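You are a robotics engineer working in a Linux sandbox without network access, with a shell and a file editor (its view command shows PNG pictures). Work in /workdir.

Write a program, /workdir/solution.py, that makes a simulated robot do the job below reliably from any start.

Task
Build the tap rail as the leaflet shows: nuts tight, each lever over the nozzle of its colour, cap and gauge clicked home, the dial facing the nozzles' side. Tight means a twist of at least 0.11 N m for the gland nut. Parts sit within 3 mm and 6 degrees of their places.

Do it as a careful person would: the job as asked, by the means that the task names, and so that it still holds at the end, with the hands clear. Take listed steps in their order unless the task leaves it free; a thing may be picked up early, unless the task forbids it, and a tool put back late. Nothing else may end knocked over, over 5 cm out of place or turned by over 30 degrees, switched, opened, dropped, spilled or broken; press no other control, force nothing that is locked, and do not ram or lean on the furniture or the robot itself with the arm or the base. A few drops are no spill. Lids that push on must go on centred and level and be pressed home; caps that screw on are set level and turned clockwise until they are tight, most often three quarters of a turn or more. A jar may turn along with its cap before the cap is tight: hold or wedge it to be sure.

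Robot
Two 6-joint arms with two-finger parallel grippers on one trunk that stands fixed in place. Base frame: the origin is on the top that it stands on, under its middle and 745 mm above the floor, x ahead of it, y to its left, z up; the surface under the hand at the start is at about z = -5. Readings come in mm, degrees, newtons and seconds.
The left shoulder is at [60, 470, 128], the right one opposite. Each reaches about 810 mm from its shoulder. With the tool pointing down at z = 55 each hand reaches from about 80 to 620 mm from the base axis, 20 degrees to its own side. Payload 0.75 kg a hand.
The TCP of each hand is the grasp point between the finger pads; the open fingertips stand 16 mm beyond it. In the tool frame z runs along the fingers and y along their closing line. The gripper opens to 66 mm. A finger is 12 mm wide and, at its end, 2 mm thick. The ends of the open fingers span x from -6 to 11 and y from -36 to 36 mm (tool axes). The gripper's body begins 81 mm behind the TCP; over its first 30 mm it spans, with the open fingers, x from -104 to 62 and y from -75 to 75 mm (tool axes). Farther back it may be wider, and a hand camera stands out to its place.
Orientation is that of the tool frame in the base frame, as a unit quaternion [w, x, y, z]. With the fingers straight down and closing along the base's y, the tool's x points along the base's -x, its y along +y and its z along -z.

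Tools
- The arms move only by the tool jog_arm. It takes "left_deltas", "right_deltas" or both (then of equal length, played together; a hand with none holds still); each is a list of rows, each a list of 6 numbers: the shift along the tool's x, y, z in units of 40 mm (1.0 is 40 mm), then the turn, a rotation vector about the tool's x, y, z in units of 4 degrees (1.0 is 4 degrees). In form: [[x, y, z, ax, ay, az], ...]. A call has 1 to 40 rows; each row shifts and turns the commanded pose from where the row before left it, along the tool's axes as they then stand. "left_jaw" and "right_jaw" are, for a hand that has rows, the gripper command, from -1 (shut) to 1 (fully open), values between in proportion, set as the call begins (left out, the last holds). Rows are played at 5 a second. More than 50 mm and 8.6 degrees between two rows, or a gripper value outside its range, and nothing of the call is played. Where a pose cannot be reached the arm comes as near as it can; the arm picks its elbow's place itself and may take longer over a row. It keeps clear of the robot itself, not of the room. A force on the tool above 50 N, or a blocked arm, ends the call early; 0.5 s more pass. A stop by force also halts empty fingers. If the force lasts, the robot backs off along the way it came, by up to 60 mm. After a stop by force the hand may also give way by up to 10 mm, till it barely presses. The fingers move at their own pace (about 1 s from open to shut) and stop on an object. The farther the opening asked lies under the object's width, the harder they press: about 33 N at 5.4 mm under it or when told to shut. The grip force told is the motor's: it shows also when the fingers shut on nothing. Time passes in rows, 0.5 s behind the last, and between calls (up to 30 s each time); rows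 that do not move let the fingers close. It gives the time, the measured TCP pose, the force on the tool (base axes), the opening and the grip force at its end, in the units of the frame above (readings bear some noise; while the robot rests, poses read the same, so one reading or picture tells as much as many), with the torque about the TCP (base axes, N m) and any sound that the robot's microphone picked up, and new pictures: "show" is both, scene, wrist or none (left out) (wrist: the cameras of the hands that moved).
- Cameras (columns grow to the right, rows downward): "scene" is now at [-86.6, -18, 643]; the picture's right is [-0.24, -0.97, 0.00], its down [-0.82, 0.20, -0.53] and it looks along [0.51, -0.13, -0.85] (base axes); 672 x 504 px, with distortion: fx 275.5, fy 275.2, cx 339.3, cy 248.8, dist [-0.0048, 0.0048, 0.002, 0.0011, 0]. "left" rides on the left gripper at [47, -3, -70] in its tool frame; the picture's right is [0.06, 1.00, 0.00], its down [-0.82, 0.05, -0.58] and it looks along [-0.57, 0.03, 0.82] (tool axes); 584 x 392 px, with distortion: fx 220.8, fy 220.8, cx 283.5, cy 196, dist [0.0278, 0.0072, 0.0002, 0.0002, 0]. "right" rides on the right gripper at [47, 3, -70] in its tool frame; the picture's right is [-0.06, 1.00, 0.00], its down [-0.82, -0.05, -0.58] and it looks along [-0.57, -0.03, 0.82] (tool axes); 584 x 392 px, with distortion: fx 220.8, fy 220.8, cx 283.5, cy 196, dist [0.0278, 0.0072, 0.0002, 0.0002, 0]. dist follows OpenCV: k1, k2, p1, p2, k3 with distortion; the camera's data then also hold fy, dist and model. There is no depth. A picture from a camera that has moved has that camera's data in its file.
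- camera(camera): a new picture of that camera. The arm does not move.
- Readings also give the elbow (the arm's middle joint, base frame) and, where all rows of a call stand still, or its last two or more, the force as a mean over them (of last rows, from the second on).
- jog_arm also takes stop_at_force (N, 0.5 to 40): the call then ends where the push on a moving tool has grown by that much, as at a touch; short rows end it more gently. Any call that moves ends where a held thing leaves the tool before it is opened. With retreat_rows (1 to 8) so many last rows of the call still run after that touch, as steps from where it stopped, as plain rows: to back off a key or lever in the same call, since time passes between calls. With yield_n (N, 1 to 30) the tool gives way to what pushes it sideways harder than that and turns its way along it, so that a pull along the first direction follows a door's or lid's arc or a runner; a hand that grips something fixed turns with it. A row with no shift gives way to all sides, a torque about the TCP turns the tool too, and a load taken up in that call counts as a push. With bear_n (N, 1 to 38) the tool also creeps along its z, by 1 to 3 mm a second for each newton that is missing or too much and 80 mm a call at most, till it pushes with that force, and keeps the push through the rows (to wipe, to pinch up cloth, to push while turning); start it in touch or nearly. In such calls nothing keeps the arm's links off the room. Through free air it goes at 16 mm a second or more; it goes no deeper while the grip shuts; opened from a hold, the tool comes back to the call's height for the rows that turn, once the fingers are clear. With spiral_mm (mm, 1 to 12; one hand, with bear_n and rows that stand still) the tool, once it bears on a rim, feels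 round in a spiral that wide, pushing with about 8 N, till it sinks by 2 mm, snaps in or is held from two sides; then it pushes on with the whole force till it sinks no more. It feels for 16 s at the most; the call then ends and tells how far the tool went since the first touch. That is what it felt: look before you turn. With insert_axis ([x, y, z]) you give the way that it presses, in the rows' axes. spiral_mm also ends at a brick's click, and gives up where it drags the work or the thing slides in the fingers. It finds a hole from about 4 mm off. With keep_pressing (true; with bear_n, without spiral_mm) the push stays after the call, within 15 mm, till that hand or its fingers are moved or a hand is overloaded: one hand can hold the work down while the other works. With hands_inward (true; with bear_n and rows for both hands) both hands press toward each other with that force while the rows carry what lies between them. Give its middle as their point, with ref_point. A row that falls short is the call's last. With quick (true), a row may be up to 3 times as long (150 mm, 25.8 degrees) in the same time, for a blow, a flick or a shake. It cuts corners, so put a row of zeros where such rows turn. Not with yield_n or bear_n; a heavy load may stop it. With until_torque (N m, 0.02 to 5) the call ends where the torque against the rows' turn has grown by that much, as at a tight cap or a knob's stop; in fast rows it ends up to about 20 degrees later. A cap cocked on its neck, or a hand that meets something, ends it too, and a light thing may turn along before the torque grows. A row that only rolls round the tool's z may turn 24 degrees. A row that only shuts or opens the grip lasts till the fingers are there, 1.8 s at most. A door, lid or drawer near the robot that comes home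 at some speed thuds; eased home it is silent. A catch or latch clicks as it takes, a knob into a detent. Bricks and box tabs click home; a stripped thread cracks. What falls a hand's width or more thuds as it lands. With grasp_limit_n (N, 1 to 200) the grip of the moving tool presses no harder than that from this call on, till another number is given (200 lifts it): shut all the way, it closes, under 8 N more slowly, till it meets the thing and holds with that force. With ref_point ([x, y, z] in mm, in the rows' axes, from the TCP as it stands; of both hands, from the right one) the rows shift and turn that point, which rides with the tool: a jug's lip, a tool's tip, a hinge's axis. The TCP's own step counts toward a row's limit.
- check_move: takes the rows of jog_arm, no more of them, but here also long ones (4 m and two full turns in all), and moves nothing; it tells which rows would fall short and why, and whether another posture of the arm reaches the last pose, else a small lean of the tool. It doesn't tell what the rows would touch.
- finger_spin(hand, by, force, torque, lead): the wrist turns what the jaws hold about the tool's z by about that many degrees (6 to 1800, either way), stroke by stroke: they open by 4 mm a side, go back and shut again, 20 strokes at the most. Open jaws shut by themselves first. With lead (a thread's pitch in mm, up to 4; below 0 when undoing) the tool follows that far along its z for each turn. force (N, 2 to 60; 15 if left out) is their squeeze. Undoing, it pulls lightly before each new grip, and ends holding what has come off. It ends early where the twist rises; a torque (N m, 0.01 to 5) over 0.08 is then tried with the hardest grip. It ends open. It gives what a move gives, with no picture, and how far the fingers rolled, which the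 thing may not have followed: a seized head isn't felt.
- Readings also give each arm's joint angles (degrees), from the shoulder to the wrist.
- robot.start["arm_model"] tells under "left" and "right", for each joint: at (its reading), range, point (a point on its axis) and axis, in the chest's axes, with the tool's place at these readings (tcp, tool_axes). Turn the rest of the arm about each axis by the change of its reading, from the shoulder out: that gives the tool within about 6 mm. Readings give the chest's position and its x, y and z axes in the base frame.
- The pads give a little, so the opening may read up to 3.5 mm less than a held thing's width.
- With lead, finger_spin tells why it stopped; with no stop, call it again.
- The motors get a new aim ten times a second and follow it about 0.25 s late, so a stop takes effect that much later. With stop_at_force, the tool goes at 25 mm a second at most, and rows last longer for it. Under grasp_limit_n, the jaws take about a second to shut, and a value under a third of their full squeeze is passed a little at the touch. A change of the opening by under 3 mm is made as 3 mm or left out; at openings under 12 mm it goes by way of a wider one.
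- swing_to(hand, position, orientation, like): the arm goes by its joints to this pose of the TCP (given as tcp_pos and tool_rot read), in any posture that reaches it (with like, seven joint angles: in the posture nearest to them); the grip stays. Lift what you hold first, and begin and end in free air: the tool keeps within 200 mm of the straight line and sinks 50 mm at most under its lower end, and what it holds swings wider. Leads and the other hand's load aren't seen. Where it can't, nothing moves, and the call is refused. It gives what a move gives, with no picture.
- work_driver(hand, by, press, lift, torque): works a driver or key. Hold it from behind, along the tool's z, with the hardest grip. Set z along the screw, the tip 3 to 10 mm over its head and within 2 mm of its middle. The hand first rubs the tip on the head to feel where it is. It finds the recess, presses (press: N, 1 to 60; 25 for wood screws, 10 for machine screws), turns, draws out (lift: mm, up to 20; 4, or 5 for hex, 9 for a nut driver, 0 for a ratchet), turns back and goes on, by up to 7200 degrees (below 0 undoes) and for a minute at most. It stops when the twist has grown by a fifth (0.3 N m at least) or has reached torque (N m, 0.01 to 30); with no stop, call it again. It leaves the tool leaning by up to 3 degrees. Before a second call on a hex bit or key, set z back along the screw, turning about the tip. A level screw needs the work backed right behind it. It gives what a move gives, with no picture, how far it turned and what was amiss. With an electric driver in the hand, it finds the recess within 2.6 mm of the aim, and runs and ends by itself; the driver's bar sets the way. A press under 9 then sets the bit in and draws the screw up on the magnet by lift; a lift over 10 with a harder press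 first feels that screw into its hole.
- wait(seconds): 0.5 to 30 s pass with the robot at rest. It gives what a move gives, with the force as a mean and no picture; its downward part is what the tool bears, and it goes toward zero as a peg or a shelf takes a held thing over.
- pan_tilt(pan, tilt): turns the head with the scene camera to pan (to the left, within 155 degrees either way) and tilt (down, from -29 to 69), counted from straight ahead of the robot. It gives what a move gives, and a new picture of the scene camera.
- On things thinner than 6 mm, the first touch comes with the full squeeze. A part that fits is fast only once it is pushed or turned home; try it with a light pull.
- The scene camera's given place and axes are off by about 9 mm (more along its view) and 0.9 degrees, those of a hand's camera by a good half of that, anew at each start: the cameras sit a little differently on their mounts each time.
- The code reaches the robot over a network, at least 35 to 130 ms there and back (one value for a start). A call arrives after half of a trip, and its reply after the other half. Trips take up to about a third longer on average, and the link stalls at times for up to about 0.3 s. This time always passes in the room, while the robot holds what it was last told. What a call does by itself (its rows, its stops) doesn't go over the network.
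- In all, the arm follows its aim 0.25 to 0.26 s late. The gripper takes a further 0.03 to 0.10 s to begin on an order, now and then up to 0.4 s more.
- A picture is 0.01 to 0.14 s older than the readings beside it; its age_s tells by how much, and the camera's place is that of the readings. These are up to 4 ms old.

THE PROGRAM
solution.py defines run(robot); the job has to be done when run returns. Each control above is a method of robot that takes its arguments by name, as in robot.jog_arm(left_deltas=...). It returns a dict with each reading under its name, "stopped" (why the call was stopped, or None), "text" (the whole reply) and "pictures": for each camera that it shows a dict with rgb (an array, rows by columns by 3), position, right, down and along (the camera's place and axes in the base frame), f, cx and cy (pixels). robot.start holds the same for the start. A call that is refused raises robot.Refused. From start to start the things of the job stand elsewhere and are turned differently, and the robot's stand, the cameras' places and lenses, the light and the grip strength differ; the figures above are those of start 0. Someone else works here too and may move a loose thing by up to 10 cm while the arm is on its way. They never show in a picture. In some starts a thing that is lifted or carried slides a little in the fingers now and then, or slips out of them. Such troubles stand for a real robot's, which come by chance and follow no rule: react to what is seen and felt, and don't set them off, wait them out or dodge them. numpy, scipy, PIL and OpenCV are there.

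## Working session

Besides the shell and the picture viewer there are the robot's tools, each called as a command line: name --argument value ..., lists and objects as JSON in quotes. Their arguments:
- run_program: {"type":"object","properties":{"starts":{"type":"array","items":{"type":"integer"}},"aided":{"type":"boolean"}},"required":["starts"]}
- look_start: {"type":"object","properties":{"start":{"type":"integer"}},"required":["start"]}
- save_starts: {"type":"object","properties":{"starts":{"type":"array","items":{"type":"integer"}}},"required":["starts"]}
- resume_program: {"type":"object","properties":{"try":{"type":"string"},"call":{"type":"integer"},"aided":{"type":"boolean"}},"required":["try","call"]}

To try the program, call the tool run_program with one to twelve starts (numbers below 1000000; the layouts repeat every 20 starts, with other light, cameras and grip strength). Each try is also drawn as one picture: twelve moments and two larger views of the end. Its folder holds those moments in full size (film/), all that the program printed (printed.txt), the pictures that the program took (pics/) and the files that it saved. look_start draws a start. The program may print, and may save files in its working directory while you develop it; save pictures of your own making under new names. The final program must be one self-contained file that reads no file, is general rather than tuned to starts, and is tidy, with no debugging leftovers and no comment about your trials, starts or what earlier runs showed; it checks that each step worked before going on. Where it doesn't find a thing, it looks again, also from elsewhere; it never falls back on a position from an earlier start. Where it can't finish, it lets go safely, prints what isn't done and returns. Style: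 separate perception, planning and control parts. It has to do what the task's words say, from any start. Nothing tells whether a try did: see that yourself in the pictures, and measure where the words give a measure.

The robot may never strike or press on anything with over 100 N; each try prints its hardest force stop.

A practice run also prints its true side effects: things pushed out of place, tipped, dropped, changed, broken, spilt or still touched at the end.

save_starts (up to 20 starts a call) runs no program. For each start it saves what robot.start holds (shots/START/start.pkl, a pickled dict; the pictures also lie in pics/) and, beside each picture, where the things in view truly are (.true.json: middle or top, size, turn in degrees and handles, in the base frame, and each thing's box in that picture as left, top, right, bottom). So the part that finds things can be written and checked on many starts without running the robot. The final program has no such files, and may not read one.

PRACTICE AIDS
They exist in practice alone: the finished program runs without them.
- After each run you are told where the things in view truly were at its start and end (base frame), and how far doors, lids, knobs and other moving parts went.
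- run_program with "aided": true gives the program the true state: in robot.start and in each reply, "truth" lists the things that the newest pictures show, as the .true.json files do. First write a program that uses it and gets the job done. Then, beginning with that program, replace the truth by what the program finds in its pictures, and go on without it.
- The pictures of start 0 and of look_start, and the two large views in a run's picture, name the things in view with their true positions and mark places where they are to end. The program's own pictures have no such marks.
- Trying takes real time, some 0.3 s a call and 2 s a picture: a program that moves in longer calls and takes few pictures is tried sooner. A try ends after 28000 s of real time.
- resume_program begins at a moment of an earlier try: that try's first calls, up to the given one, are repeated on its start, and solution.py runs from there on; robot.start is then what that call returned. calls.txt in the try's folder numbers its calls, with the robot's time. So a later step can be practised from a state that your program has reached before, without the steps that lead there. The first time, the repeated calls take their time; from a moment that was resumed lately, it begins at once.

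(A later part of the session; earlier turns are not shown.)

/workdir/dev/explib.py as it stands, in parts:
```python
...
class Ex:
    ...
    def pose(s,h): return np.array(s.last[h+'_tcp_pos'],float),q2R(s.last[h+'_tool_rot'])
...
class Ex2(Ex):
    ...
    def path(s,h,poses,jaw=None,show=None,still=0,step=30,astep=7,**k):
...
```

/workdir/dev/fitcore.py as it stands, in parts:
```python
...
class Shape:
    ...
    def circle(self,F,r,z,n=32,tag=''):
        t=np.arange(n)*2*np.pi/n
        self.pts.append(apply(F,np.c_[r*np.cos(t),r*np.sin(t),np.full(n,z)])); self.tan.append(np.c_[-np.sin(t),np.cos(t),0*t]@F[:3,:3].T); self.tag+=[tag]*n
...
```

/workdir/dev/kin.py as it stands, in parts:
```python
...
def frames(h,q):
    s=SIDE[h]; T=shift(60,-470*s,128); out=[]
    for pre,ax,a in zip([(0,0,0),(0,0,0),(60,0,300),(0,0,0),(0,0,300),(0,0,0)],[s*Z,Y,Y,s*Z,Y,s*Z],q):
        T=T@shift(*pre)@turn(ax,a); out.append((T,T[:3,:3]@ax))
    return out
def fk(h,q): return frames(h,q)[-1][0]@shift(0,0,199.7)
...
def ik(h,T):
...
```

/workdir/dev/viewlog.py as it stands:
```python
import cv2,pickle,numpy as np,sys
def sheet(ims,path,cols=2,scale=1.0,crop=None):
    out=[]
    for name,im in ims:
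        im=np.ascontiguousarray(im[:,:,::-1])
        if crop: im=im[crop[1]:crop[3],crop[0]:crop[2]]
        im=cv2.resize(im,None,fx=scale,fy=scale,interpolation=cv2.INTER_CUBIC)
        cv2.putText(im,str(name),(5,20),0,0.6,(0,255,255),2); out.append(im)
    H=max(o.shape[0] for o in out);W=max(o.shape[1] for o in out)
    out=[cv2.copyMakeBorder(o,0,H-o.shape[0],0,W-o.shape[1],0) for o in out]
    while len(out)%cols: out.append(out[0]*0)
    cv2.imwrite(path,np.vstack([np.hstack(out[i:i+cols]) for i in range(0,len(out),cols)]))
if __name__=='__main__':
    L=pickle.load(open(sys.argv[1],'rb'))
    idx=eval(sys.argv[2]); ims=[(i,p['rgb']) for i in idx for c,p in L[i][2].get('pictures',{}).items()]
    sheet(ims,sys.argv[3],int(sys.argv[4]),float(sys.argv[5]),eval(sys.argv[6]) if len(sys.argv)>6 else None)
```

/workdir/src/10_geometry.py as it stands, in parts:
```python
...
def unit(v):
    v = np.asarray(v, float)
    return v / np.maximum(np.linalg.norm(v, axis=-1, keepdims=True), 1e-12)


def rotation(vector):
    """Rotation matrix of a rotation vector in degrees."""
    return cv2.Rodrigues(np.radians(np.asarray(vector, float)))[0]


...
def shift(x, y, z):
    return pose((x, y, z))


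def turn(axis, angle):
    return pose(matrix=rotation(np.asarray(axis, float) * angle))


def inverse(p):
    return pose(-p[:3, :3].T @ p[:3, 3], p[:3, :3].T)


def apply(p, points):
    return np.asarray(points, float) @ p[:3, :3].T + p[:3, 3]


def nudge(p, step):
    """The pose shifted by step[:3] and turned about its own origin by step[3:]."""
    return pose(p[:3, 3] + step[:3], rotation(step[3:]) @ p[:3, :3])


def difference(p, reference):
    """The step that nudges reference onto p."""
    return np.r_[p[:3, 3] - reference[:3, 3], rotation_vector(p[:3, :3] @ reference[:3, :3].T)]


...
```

View /workdir/v/a.png

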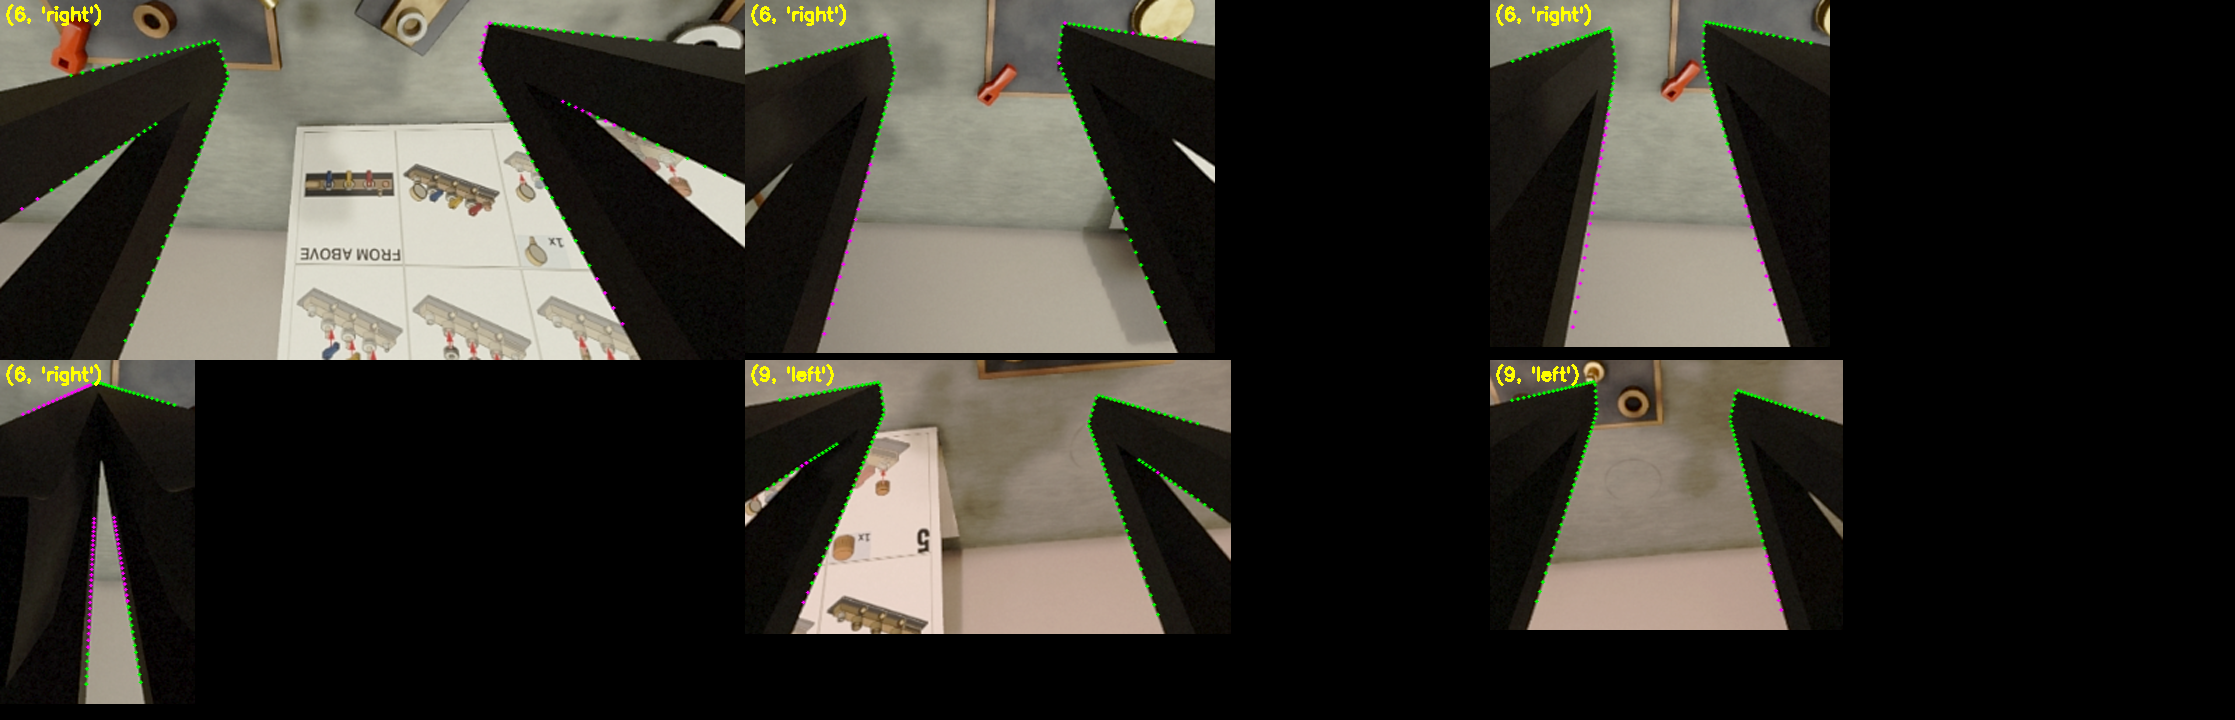

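```bash
cd /workdir && cat > src/20_shape.py <<'EOF'


class Shape:
    """A rigid thing made of frusta and boxes, with the edges that a camera sees of it.

    An edge is a row of points, each with its step along the edge and a polarity:
    1 where the left of the edge, seen from outside, is the darker side, 0 where
    that isn't known.
    """

    def __init__(self):
        self.points, self.steps = np.zeros((0, 3)), np.zeros((0, 3))
        self.polarity = np.zeros(0)
        self.cone_frames, self.cones = np.zeros((0, 4, 4)), np.zeros((0, 5))
        self.box_frames, self.boxes = np.zeros((0, 4, 4)), np.zeros((0, 3))

    def edge(self, points, steps, polarity=0):
        self.points = np.vstack([self.points, points])
        self.steps = np.vstack([self.steps, steps])
        self.polarity = np.r_[self.polarity, np.broadcast_to(polarity, len(points))]

    def line(self, a, b, count, polarity=0):
        a, step = np.array(a, float), np.subtract(b, a) / count
        self.edge(a + np.outer(np.arange(count) + 0.5, step), np.tile(step, (count, 1)), polarity)

    def loop(self, corners, counts, polarity=0):
        for a, b, count in zip(corners, np.roll(corners, -1, axis=0), itertools.cycle(counts)):
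            if count:
                self.line(a, b, count, polarity)

    def rectangle(self, low, high, z, counts, polarity=0):
        (x0, y0), (x1, y1) = low, high
        self.loop([(x0, y0, z), (x1, y0, z), (x1, y1, z), (x0, y1, z)], counts, polarity)

    def ring(self, radius, z, count, polarity=0, frame=np.eye(4)):
        t = (np.arange(count) + 0.5) * 2 * np.pi / count
        points = np.c_[radius * np.cos(t), radius * np.sin(t), np.full(count, z)]
        steps = np.c_[-np.sin(t), np.cos(t), 0 * t] * 2 * np.pi * radius / count
        self.edge(apply(frame, points), steps @ frame[:3, :3].T, polarity)

    def cone(self, r0, z0, r1, z1, count=0, frame=np.eye(4)):
        """A frustum about the frame's z, with count points on each side of its silhouette."""
        self.cone_frames = np.vstack([self.cone_frames, [frame]])
        self.cones = np.vstack([self.cones, [r0, z0, r1, z1, count]])

    def box(self, low, high, frame=np.eye(4)):
        middle = frame @ pose(np.add(low, high) / 2)
        self.box_frames = np.vstack([self.box_frames, [middle]])
        self.boxes = np.vstack([self.boxes, np.subtract(high, low) / 2])

    def add(self, other, frame=np.eye(4), edges=True):
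        if edges:
            self.edge(apply(frame, other.points), other.steps @ frame[:3, :3].T, other.polarity)
        self.cone_frames = np.vstack([self.cone_frames, frame @ other.cone_frames])
        self.cones = np.vstack([self.cones, other.cones * [1, 1, 1, 1, edges]])
        self.box_frames = np.vstack([self.box_frames, frame @ other.box_frames])
        self.boxes = np.vstack([self.boxes, other.boxes])
        return self

    def outline(self, eye):
        """Points, steps and polarities of all edges and silhouettes, hidden or not."""
        points, steps = [self.points], [self.steps]
        for frame, (r0, z0, r1, z1, count) in zip(self.cone_frames, self.cones):
            if not count:
                continue
            e = (eye - frame[:3, 3]) @ frame[:3, :3]
            at_eye = r0 + (r1 - r0) * (e[2] - z0) / (z1 - z0)
            spread = math.acos(max(-1, min(1, at_eye / max(math.hypot(e[0], e[1]), 1e-6))))
            for angle in math.atan2(e[1], e[0]) + np.array([spread, -spread]):
                out = np.array([math.cos(angle), math.sin(angle), 0])
                step = ((r1 - r0) * out + (z1 - z0) * Z) / count
                row = r0 * out + z0 * Z + np.outer(np.arange(count) + 0.5, step)
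                points.append(apply(frame, row))
                steps.append(np.tile(frame[:3, :3] @ step, (int(count), 1)))
        points = np.vstack(points)
        polarity = np.r_[self.polarity, np.zeros(len(points) - len(self.polarity))]
        return points, np.vstack(steps), polarity

    @staticmethod
    def _local(frames, points):
        return (np.reshape(points, (1, -1, 3)) - frames[:, None, :3, 3]) @ frames[:, :3, :3]

    def hides(self, points, eye, skin=0.25):
        """Which points the solids hide from the eye."""
        p = self._local(self.box_frames, points)
        d = self._local(self.box_frames, eye) - p + 1e-9
        half = self.boxes[:, None] - skin
        a, b = (-half - p) / d, (half - p) / d
        hidden = (np.minimum(a, b).max(2).clip(0) < np.maximum(a, b).min(2).clip(None, 1)).any(0)

        p = self._local(self.cone_frames, points)
        d = self._local(self.cone_frames, eye) - p + 1e-9
        r0, z0, r1, z1 = self.cones.T[:4, :, None]
        a, b = (z0 + skin - p[..., 2]) / d[..., 2], (z1 - skin - p[..., 2]) / d[..., 2]
        enter, leave = np.minimum(a, b).clip(0), np.maximum(a, b).clip(None, 1)
        slope = (r1 - r0) / (z1 - z0)
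        radius, growth = r0 - skin + slope * (p[..., 2] - z0), slope * d[..., 2]
        a = d[..., 0] ** 2 + d[..., 1] ** 2 - growth ** 2 + 1e-9
        b = p[..., 0] * d[..., 0] + p[..., 1] * d[..., 1] - radius * growth
        c = p[..., 0] ** 2 + p[..., 1] ** 2 - radius ** 2
        nearest = np.minimum(np.maximum(-b / a, enter), leave)
        inside = np.any([(a * t + 2 * b) * t + c < 0 for t in (enter, nearest, leave)], axis=0)
        return hidden | (inside & (enter < leave)).any(0)

    def clearance(self, points):
        """Distance of each point from the nearest solid, below zero inside it."""
        q = np.abs(self._local(self.box_frames, points)) - self.boxes[:, None]
        boxes = np.linalg.norm(q.clip(0), axis=2) + q.max(2).clip(None, 0)
        p = self._local(self.cone_frames, points)
        r0, z0, r1, z1 = self.cones.T[:4, :, None]
        along = np.maximum(z0 - p[..., 2], p[..., 2] - z1)
        radius = r0 + (r1 - r0) * ((p[..., 2] - z0) / (z1 - z0)).clip(0, 1)
        across = np.hypot(p[..., 0], p[..., 1]) - radius
        cones = np.hypot(along.clip(0), across.clip(0)) + np.maximum(along, across).clip(None, 0)
        return np.vstack([boxes, cones]).min(0, initial=1e3)
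EOF
cat > src/30_view.py <<'EOF'


# ----------------------------------------------------------------------------
# Perception: pictures, and the fitting of a shape's edges to them.
# ----------------------------------------------------------------------------

def stated_camera_pose(picture):
    u, _, vt = np.linalg.svd(np.c_[picture["right"], picture["down"], picture["along"]])
    return pose(picture["position"], u @ vt)


class View:
    """A picture with its lens, the camera's pose and a mask of what the fingers cover."""

    def __init__(self, picture, camera_pose=None):
        self.pose = stated_camera_pose(picture) if camera_pose is None else camera_pose
        self.focal = np.array([picture["f"], picture.get("fy", picture["f"])], float)
        self.centre = np.array([picture["cx"], picture["cy"]], float)
        self.distortion = np.array(picture.get("dist", np.zeros(5)), float)
        self.rgb = np.asarray(picture["rgb"])
        self.size = np.array(self.rgb.shape[1::-1])
        self.covered = np.zeros(self.rgb.shape[:2], bool)
        self.image = cv2.GaussianBlur(self.rgb.astype(np.float32), (0, 0), 0.6)
        steps = np.linalg.norm(np.diff(self.image[:self.size[1] // 3:3], axis=1), axis=2)
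        self.noise = max(float(np.median(steps)), 1.0)

    def seen_from(self, camera_pose):
        other = copy.copy(self)
        other.pose = camera_pose
        return other

    @property
    def eye(self):
        return self.pose[:3, 3]

    def local(self, points):
        return (points - self.eye) @ self.pose[:3, :3]

    def project(self, points):
        p = self.local(np.asarray(points, float))
        depth = np.maximum(p[..., 2], 1e-3)
        x, y = np.clip(p[..., 0] / depth, -2.5, 2.5), np.clip(p[..., 1] / depth, -2.5, 2.5)
        k1, k2, p1, p2, k3 = self.distortion
        r = x * x + y * y
        gain = 1 + r * (k1 + r * (k2 + r * k3))
        gain = np.maximum(gain, 0.6)
        bent = [x * gain + 2 * p1 * x * y + p2 * (r + 2 * x * x),
                y * gain + 2 * p2 * x * y + p1 * (r + 2 * y * y)]
        return np.stack(bent, -1) * self.focal + self.centre

    def on_plane(self, pixels, z):
        """Where the rays through these pixels meet the level plane at height z."""
        lens = np.array([[self.focal[0], 0, self.centre[0]], [0, self.focal[1], self.centre[1]], Z])
        flat = cv2.undistortPoints(np.array(pixels, float).reshape(-1, 1, 2), lens, self.distortion)
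        rays = np.c_[flat.reshape(-1, 2), np.ones(len(flat))] @ self.pose[:3, :3].T
        return self.eye + rays * ((z - self.eye[2]) / np.minimum(rays[:, 2], -1e-3))[:, None]

    def shows(self, pixels):
        inside = np.all((pixels >= 2) & (pixels <= self.size - 3), axis=-1)
        index = np.clip(np.rint(pixels), 0, self.size - 1).astype(int)
        return inside & ~self.covered[index[..., 1], index[..., 0]]

    def sample(self, pixels, image=None):
        image = self.image if image is None else image
        return cv2.remap(image, pixels.astype(np.float32), None, cv2.INTER_LINEAR,
                         borderMode=cv2.BORDER_REPLICATE)

    def nearest_edges(self, pixels, normals, polarity, reach):
        """Offset along each normal to the likeliest edge within reach, and trust in it (0..1)."""
        offsets = np.arange(-math.ceil(reach * 2) - 2, math.ceil(reach * 2) + 3) * 0.5
        tangents = normals[:, ::-1] * [-1, 1]
        line = pixels[:, None] + offsets[:, None] * normals[:, None]
        left, middle, right = (self.sample(line + k * tangents[:, None]) for k in (-1, 0, 1))
        profile = (left + middle + right) / 3
        change = profile[:, 2:] - profile[:, :-2]
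        across = np.linalg.norm(change, axis=2)
        along = np.linalg.norm(right - left, axis=2)[:, 2:-2] / 2
        before, peak, after = across[:, :-2], across[:, 1:-1], across[:, 2:]
        offsets = offsets[2:-2]
        valid = (peak >= before) & (peak > after) & (change.sum(2)[:, 1:-1] * polarity[:, None] >= 0)
        trust = valid * np.clip((peak / self.noise - 1.5) / 3.5, 0, 1)
        trust *= np.clip(2 - 3 * along / (peak + 1e-6), 0, 1)
        merit = trust * peak ** 0.4 * np.exp(-(offsets / reach) ** 2)
        best = np.arange(len(pixels)), merit.argmax(1)
        curve = np.minimum(before[best] - 2 * peak[best] + after[best], -1e-6)
        return offsets[best[1]] + 0.25 * (before[best] - after[best]) / curve * valid[best], trust[best]


Edges = collections.namedtuple("Edges", "pixels jacobian offset trust length")
Fit = collections.namedtuple("Fit", "pose support length information")

WIDE = (12, 9, 7, 5, 3.5, 2.5, 2, 1.5)
NEAR = (6, 4, 3, 2, 1.5)
FINE = (3, 2, 1.5)


def visible_outline(shape, place, view, clutter=None):
    """The shape's edge points that the view should show: place, pixel, normal, length, polarity."""
    eye = apply(inverse(place), view.eye)
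    points, steps, polarity = shape.outline(eye)
    world = apply(place, points)
    pixels = view.project(world)
    keep = np.flatnonzero(view.shows(pixels))
    keep = keep[~shape.hides(points[keep], eye)] if len(keep) else keep
    if clutter is not None and len(keep):
        keep = keep[~clutter.hides(world[keep], view.eye)]
    step = (view.project(apply(place, points[keep] + 0.1 * steps[keep])) - pixels[keep]) * 10
    normals = unit(step)[:, ::-1] * [-1, 1]
    return world[keep], pixels[keep], normals, np.linalg.norm(step, axis=1), polarity[keep]


def match_edges(shape, place, view, reach, clutter=None):
    world, pixels, normals, length, polarity = visible_outline(shape, place, view, clutter)
    if not len(world):
        return Edges(pixels, np.zeros((0, 6)), length, length, length)
    offset, trust = view.nearest_edges(pixels, normals, polarity, reach)
    p = view.local(world)
    flat = normals * view.focal / p[:, 2:]
    by_shift = np.c_[flat, -(flat * p[:, :2]).sum(1) / p[:, 2]] @ view.pose[:3, :3].T
    by_turn = np.radians(np.cross(world - place[:3, 3], by_shift))
    return Edges(pixels, np.c_[by_shift, by_turn], offset, trust, np.minimum(length, 5.0))


def spread(sigmas, frame=np.eye(4)):
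    """Information matrix of a pose known to these sigmas (3 shifts, 3 turns) along a frame's axes."""
    axes = np.kron(np.eye(2), frame[:3, :3])
    return axes @ np.diag(1 / np.square(np.array(sigmas, float))) @ axes.T


def fit(shape, views, start, prior, reaches=NEAR, clutter=None, anchor=None):
    """Moves the shape from start till its edges lie on those in the views.

    prior is the information with which the shape is held at anchor (start if left out).
    The support is the share of the visible outline that then has an edge under it.
    """
    place, anchor = start, start if anchor is None else anchor
    for reach in reaches:
        parts = [match_edges(shape, place, view, reach, clutter) for view in views]
        edges = Edges(*(np.concatenate(column) for column in zip(*parts)))
        pull, step = prior @ difference(place, anchor), np.zeros(6)
        scale = 0.3 * reach
        for _ in range(4):
            miss = edges.offset - edges.jacobian @ step
            weight = edges.trust * edges.length / 8 / (scale ** 2 + miss ** 2)
            information = edges.jacobian.T @ (weight[:, None] * edges.jacobian)
            step = np.linalg.solve(information + prior, edges.jacobian.T @ (weight * edges.offset) - pull)
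        place = nudge(place, step)
    agree = edges.trust * np.clip(2 - 1.6 * np.abs(edges.offset - edges.jacobian @ step), 0, 1)
    length = edges.length.sum()
    return Fit(place, float(agree @ edges.length / max(length, 1.0)), float(length), information)
EOF
cat > src/00_head.py <<'EOF'
import collections
import copy
import itertools
import math

import cv2
import numpy as np
from scipy.optimize import least_squares
from scipy.spatial.transform import Rotation
EOF
cat > dev/c2.py <<'EOF'
import sys,pickle,json,time,glob,os
sys.path.insert(0,'/workdir/dev')
for _f in sorted(glob.glob('/workdir/src/*.py')): exec(compile(open(_f).read(),_f,'exec'))
from viewlog import sheet
np.set_printoptions(suppress=True,linewidth=200,precision=2)
def toolpose(r,h):
    q=r[h+'_tool_rot']; return pose(r[h+'_tcp_pos'],Rotation.from_quat([*q[1:],q[0]]).as_matrix())
def overlay(shape,view,T,scale=3,pad=15,size=None,clutter=None,gamma=.7):
    e=match_edges(shape,T,view,2,clutter); uv=e.pixels
    if len(uv)==0: uv=view.project(T[:3,3])[None].clip(0,view.size-1)
    lo=np.maximum(uv.min(0)-pad,0).astype(int);hi=(uv.max(0)+pad).astype(int)
    if size:
        c=(lo+hi)//2; r=max(hi-lo)//2+1; lo=np.maximum(c-r,0);hi=lo+2*r; scale=size/(2*r)
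    im=(255*(view.rgb[lo[1]:hi[1],lo[0]:hi[0]]/255.)**gamma).astype(np.uint8)
    im=cv2.resize(im,None,fx=scale,fy=scale,interpolation=cv2.INTER_CUBIC)
    for p,o,t in zip((uv-lo+.5)*scale-.5,e.offset,e.trust):
        cv2.circle(im,(int(p[0]*16),int(p[1]*16)),18,(0,255,0) if abs(o)<.7 and t>.4 else (255,0,255),-1,cv2.LINE_AA,4)
    return im
def dark_mask(view):
    g=cv2.GaussianBlur(view.rgb.max(2).astype(np.float32),(0,0),1.5)
    m=(g<40).astype(np.uint8); m[:135]=0; m[:, 235:335]=0
    m=cv2.morphologyEx(m,cv2.MORPH_OPEN,np.ones((9,9),np.uint8))
    n,l=cv2.connectedComponents(m); keep=set(l[-1][l[-1]>0])|set(l[200:,0][l[200:,0]>0])|set(l[200:,-1][l[200:,-1]>0])
    return cv2.dilate(np.isin(l,list(keep)).astype(np.uint8),np.ones((7,7),np.uint8))>0
def geofit(make,g,free,obs,reaches=(4,3,3,2,2,2,1.5,1.5),sig=2.,quiet=False):
    """obs: list of dict(view,T,anchor,prior)"""
    g=dict(g); g0=dict(g)
    for reach in reaches:
        sh=make(g); H=np.zeros((len(free),)*2); b=np.zeros(len(free)); sh2=[make({**g,k:g[k]+.01}) for k in free]
        for o in obs:
            v=o['view']; f=fit(sh,[v],o['T'],o['prior'],(reach,reach),anchor=o['anchor']); T=o['T']=f.pose; o['s']=f.support
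            e=match_edges(sh,T,v,reach); eye=apply(inverse(T),v.eye); P0=sh.outline(eye)[0]; w0=visible_outline(sh,T,v)[0]
            if len(w0)==0: continue
            idx=np.argmin(((apply(T,P0)[None]-w0[:,None])**2).sum(2),1)
            G=np.stack([(((s2.outline(eye)[0]-P0)[idx]@T[:3,:3].T)/.01*e.jacobian[:,:3]).sum(1) for s2 in sh2],1); J=e.jacobian
            w=e.trust*e.length/8/((.3*reach)**2+e.offset**2)
            A=J.T@(w[:,None]*J)+o['prior'];B=J.T@(w[:,None]*G)
            H+=G.T@(w[:,None]*G)-B.T@np.linalg.solve(A,B); b+=G.T@(w*e.offset)-B.T@np.linalg.solve(A,J.T@(w*e.offset)-o['prior']@difference(T,o['anchor']))
        H+=np.eye(len(free))/sig**2; b-=np.array([g[k]-g0[k] for k in free])/sig**2
        for k,x in zip(free,np.linalg.solve(H,b)): g[k]+=1.3*x
    sd=np.sqrt(np.diag(np.linalg.inv(H)))
    if not quiet: print(' '.join(f'{k}={g[k]:.2f}({s:.1f})' for k,s in zip(free,sd)),'support',np.round([o['s'] for o in obs],2))
    return g
EOF
cat > dev/m9.py <<'EOF'
from c2 import *
exec(open('kin.py').read())
cal={'left':([-.5,-.5,.1,1.4,0,-1.3],[-3.8,-2.7,3.9,0,.3,.1]),'right':([.6,.3,-.7,-1.6,.5,-1.7],[-4.6,3.5,-3.8,-1.1,-.1,-.1])}
L4=pickle.load(open('../runs/004_start0/log.pkl','rb'));L5=pickle.load(open('../runs/005_start0/log.pkl','rb'))
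def view(r,h):
    p=r['pictures'][h]; t=toolpose(r,h); v=View(p,fk(h,ik(h,t)+cal[h][0])@nudge(inverse(t)@stated_camera_pose(p),np.array(cal[h][1]))); v.covered=dark_mask(v); return v
VL={i:view(L4[i][2],'left') for i in range(99,107)}; VR={i:view(L5[i][2],'right') for i in range(64,74)}
def plug(g):
    G=type('G',(),g); s=Shape(); s.cone(G.r0,0,G.r1,G.z1,8); s.ring(G.r0,0,20); s.ring(G.r1,G.z1,24); s.cone(G.r2,G.z1,G.r2,G.z2,7); s.ring(G.r2,G.z2,14);s.ring(G.r2,G.z1,14)
    a=G.a; s.box((-a,-a,G.z2),(a,a,G.z3)); s.rectangle((-a,-a),(a,a),G.z3,[4])
    for x in(-a,a):
        for y in(-a,a): s.line((x,y,G.z2),(x,y,G.z3),4)
    return s
def nut(g):
    G=type('G',(),g); s=Shape(); s.cone(G.r,0,G.r,G.h,4); s.ring(G.r,0,36); s.ring(G.r1,G.h,36); s.ring(G.rh,G.h,20,1); return s
def cap(g):
    G=type('G',(),g); s=Shape(); s.cone(G.r,0,G.r,G.z1,5); s.cone(G.r,G.z1,G.r1,G.h,0); s.ring(G.r,0,28); s.ring(G.r,G.z1,28); return s
def gauge(g):
    G=type('G',(),g); s=Shape(); F=shift(0,0,G.c)@turn(X,-90)
    s.cone(G.r,-G.t,G.r,G.t,5,F); s.cone(G.rb,-G.t,G.rb,-G.t+3,0,F); s.ring(G.rb,-G.t,44,0,F); s.ring(G.r,G.t,44,0,F)
    s.cone(G.r0,0,G.r0,G.z0,6); s.ring(G.r0,0,12); s.cone(G.r1,G.z0,G.r1,G.z1,4); s.ring(G.r1,G.z0,16);s.ring(G.r1,G.z1,16); s.cone(G.r2,G.z1,G.r2,28,0); return s
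def lever(g):
    G=type('G',(),g); s=Shape()
    s.box((-G.w,-G.y1,0),(G.w,G.y0,G.h)); s.box((-G.v,-G.y3,0),(G.v,-G.y1,G.k))
    c=[(G.w,G.y0),(-G.w,G.y0),(-G.w,-G.y1),(-G.v,-G.y2),(-G.u,-G.y3),(G.u,-G.y3),(G.v,-G.y2),(G.w,-G.y1)]
    s.loop([(x,y,0) for x,y in c],[7,7,3,10,5,10,3,7]); s.loop([(x,y,z) for (x,y),z in zip(c,[G.h,G.h,G.h,G.k,G.l,G.l,G.k,G.h])],[7,7,3,10,5,10,3,7])
    s.rectangle((-G.a,-G.a),(G.a,G.a),G.h,[4],1); return s
def board(g):
    G=type('G',(),g); s=Shape(); s.box((-G.a,-G.b,0),(G.a,G.b,10)); s.rectangle((-G.a+G.e,-G.b+G.e),(G.a-G.e,G.b-G.e),10,[30]); s.rectangle((-G.a,-G.b),(G.a,G.b),10,[30])
    for x in G.xs:
        F=shift(x*G.p,G.y,0); s.cone(G.r,10,G.r,G.h,3,F); s.ring(G.r,G.h,28,0,F); s.ring(G.ri,G.h,20,1,F)
    return s
P=lambda x,y,z,yaw:pose((x,y,z),rotation(Z*yaw))
def job(name,make,g,free,items,sig=(4,4,.5,.4,.4,4),R=WIDE):
    obs=[]
    for V,i,T in items:
        pr=spread(sig); f=fit(make(g),[V[i]],T,pr,R); obs.append(dict(view=V[i],T=f.pose,anchor=T,prior=pr,i=i))
    print(name,end=': '); g=geofit(make,g,free or list(g),obs); g=geofit(make,g,free or list(g),obs,quiet=True)
    print('   ',{k:round(float(v),1) for k,v in g.items() if k!='xs'},[difference(o['T'],o['anchor'])[[0,1,2,5]].round(1).tolist() for o in obs])
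    return [(name+str(o['i']),overlay(make(g),o['view'],o['T'],size=260,pad=8)) for o in obs]
if __name__=='__main__':
  ims=[]
  ims+=job('plug',plug,dict(r0=8.5,r1=10,z1=24,r2=6,z2=45,a=4,z3=55),['r0','r1','z1','r2','z2','a'],[(VL,i,P(187,124,5,-41)) for i in(100,101,103)]+[(VL,i,P(369,226,5,14)) for i in(105,106)]+[(VL,i,P(358,332,-5,-125)) for i in(105,106)])[1:]
  ims+=job('nut',nut,dict(r=18,h=14,r1=17,rh=6.5),['r','r1','rh'],[(VL,i,P(265,168,5,0)) for i in(101,102,103,104)])[:3]
  ims+=job('cap',cap,dict(r=11,z1=17,r1=8,h=20),['r','z1'],[(VL,i,P(198,294,5,0)) for i in(99,104)])[1:]
  Tg=P(282,-255,16,65)@turn(X,90)@shift(0,0,-38)
  ims+=job('gauge',gauge,dict(c=51,r=24,t=11,rb=25,r0=5.5,z0=15,r1=8,z1=24,r2=5),['c','r','rb','r0','z0','r1','z1'],[(VR,i,Tg) for i in(65,66,67,69)])
  Tb=P(303,-324,5,-6)@shift(0,18,0);Tr=P(239,-352,5,134)@shift(0,18,0)
  ims+=job('lever',lever,dict(w=10,y0=10,y1=10,y2=16,y3=46,v=7,u=7,h=14,k=10,l=10,a=4.3),['w','y0','y1','y2','y3','v','u','k','l','a'],[(VR,i,Tb) for i in(68,69,70)]+[(VR,i,Tr) for i in(69,71,72)])[:4]
  ims+=job('boardL',board,dict(a=100,b=110,e=7,xs=(-1,0,1),p=62,y=75,r=18,ri=10.5,h=26),['e','p','y','r','ri','h'],[(VL,i,P(260,221,-5,-89)) for i in(99,105,106,102)],R=(16,)+WIDE)[:3]
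  ims+=job('boardR',board,dict(a=100,b=110,e=7,xs=(0,),p=62,y=62,r=12,ri=6,h=25),['e','y','r','ri','h'],[(VR,i,P(274,-347,-5,-75)) for i in(64,68,69,70)],R=(16,)+WIDE)[:3]
  sheet(ims,'../v/a.png',6)
EOF
cd dev; time python3 m9.py
```

```text
plug: r0=8.16(0.1) r1=10.08(0.0) z1=24.32(0.1) r2=6.01(0.0) z2=44.91(0.2) a=4.02(0.1) support [0.67 0.8  0.8  0.73 0.86 0.6  0.73]
    {'r0': 8.2, 'r1': 10.1, 'z1': 24.3, 'r2': 6.0, 'z2': 44.9, 'a': 4.0, 'z3': 55.0} [[-0.5, -1.1, 0.1, -1.2], [1.3, -1.4, -0.3, 2.6], [1.3, -2.3, -0.1, -3.2], [1.4, -1.1, -0.1, -1.4], [2.9, -1.6, 0.2, -0.9], [0.5, 0.1, 0.1, 6.7], [1.8, -0.1, 0.0, -1.3]]
nut: r=18.17(0.1) r1=16.95(0.1) rh=6.31(0.1) support [0.88 0.82 0.78 0.73]
    {'r': 18.2, 'h': 14.0, 'r1': 16.9, 'rh': 6.3} [[2.9, -0.9, -0.0, 0.1], [0.7, -1.5, 0.2, -0.1], [2.8, -2.1, -0.1, -0.1], [1.9, -3.4, 0.0, -0.0]]
cap: r=9.77(0.1) z1=16.74(1.4) support [0.74 0.76]
    {'r': 9.8, 'z1': 16.1, 'r1': 8.0, 'h': 20.0} [[-0.5, -0.6, -0.0, -0.0], [0.9, -1.9, 0.1, -0.0]]
gauge: c=51.49(0.2) r=23.60(0.1) rb=24.34(0.1) r0=6.03(0.1) z0=15.98(0.2) r1=9.01(0.1) z1=24.06(0.2) support [0.72 0.73 0.78 0.73]
    {'c': 51.5, 'r': 23.6, 't': 11.0, 'rb': 24.3, 'r0': 6.0, 'z0': 16.0, 'r1': 9.0, 'z1': 24.0, 'r2': 5.0} [[0.7, -0.5, 0.1, -0.1], [1.8, 1.3, -0.7, 0.5], [1.0, -0.3, 0.3, 0.4], [1.6, 1.8, 0.2, -1.5]]
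lever: w=9.75(0.0) y0=11.09(0.1) y1=7.77(0.3) y2=14.66(0.3) y3=44.87(0.2) v=5.85(0.1) u=6.73(0.1) k=13.53(0.3) l=13.58(0.4) a=3.70(0.1) support [0.66 0.77 0.67 0.7  0.8  0.75]
    {'w': 9.7, 'y0': 11.1, 'y1': 7.7, 'y2': 14.6, 'y3': 44.8, 'v': 5.8, 'u': 6.7, 'h': 14.0, 'k': 13.7, 'l': 13.8, 'a': 3.7} [[1.3, -1.4, -0.2, 1.1], [1.5, -0.4, -0.1, 0.5], [0.7, -1.3, -0.3, 0.6], [2.5, 1.0, -0.3, 0.8], [2.3, 1.0, 0.2, 0.3], [2.7, 1.0, 0.5, 0.1]]
boardL: e=6.37(0.1) p=65.38(0.1) y=76.46(0.2) r=17.39(0.0) ri=10.44(0.1) h=26.32(0.2) support [0.68 0.71 0.71 0.75]
    {'a': 100.0, 'b': 110.0, 'e': 6.4, 'p': 65.4, 'y': 76.5, 'r': 17.4, 'ri': 10.4, 'h': 26.3} [[0.1, -2.0, -1.0, -0.4], [-5.9, -1.6, 0.1, -0.2], [-4.6, -1.8, -0.0, 0.0], [-6.4, -1.1, 0.1, -0.3]]
boardR: e=6.06(0.1) y=60.64(0.2) r=14.01(0.0) ri=6.92(0.1) h=25.27(0.3) support [0.84 0.76 0.83 0.83]
    {'a': 100.0, 'b': 110.0, 'e': 6.1, 'p': 62.0, 'y': 60.6, 'r': 14.0, 'ri': 6.9, 'h': 25.3} [[2.1, 0.6, -1.9, 0.9], [1.8, -0.2, -0.7, 0.6], [2.0, 0.2, -0.1, 0.6], [1.2, -0.1, -0.6, 0.7]]
real	0m4.828s
user	0m4.187s
sys	0m0.354s
```

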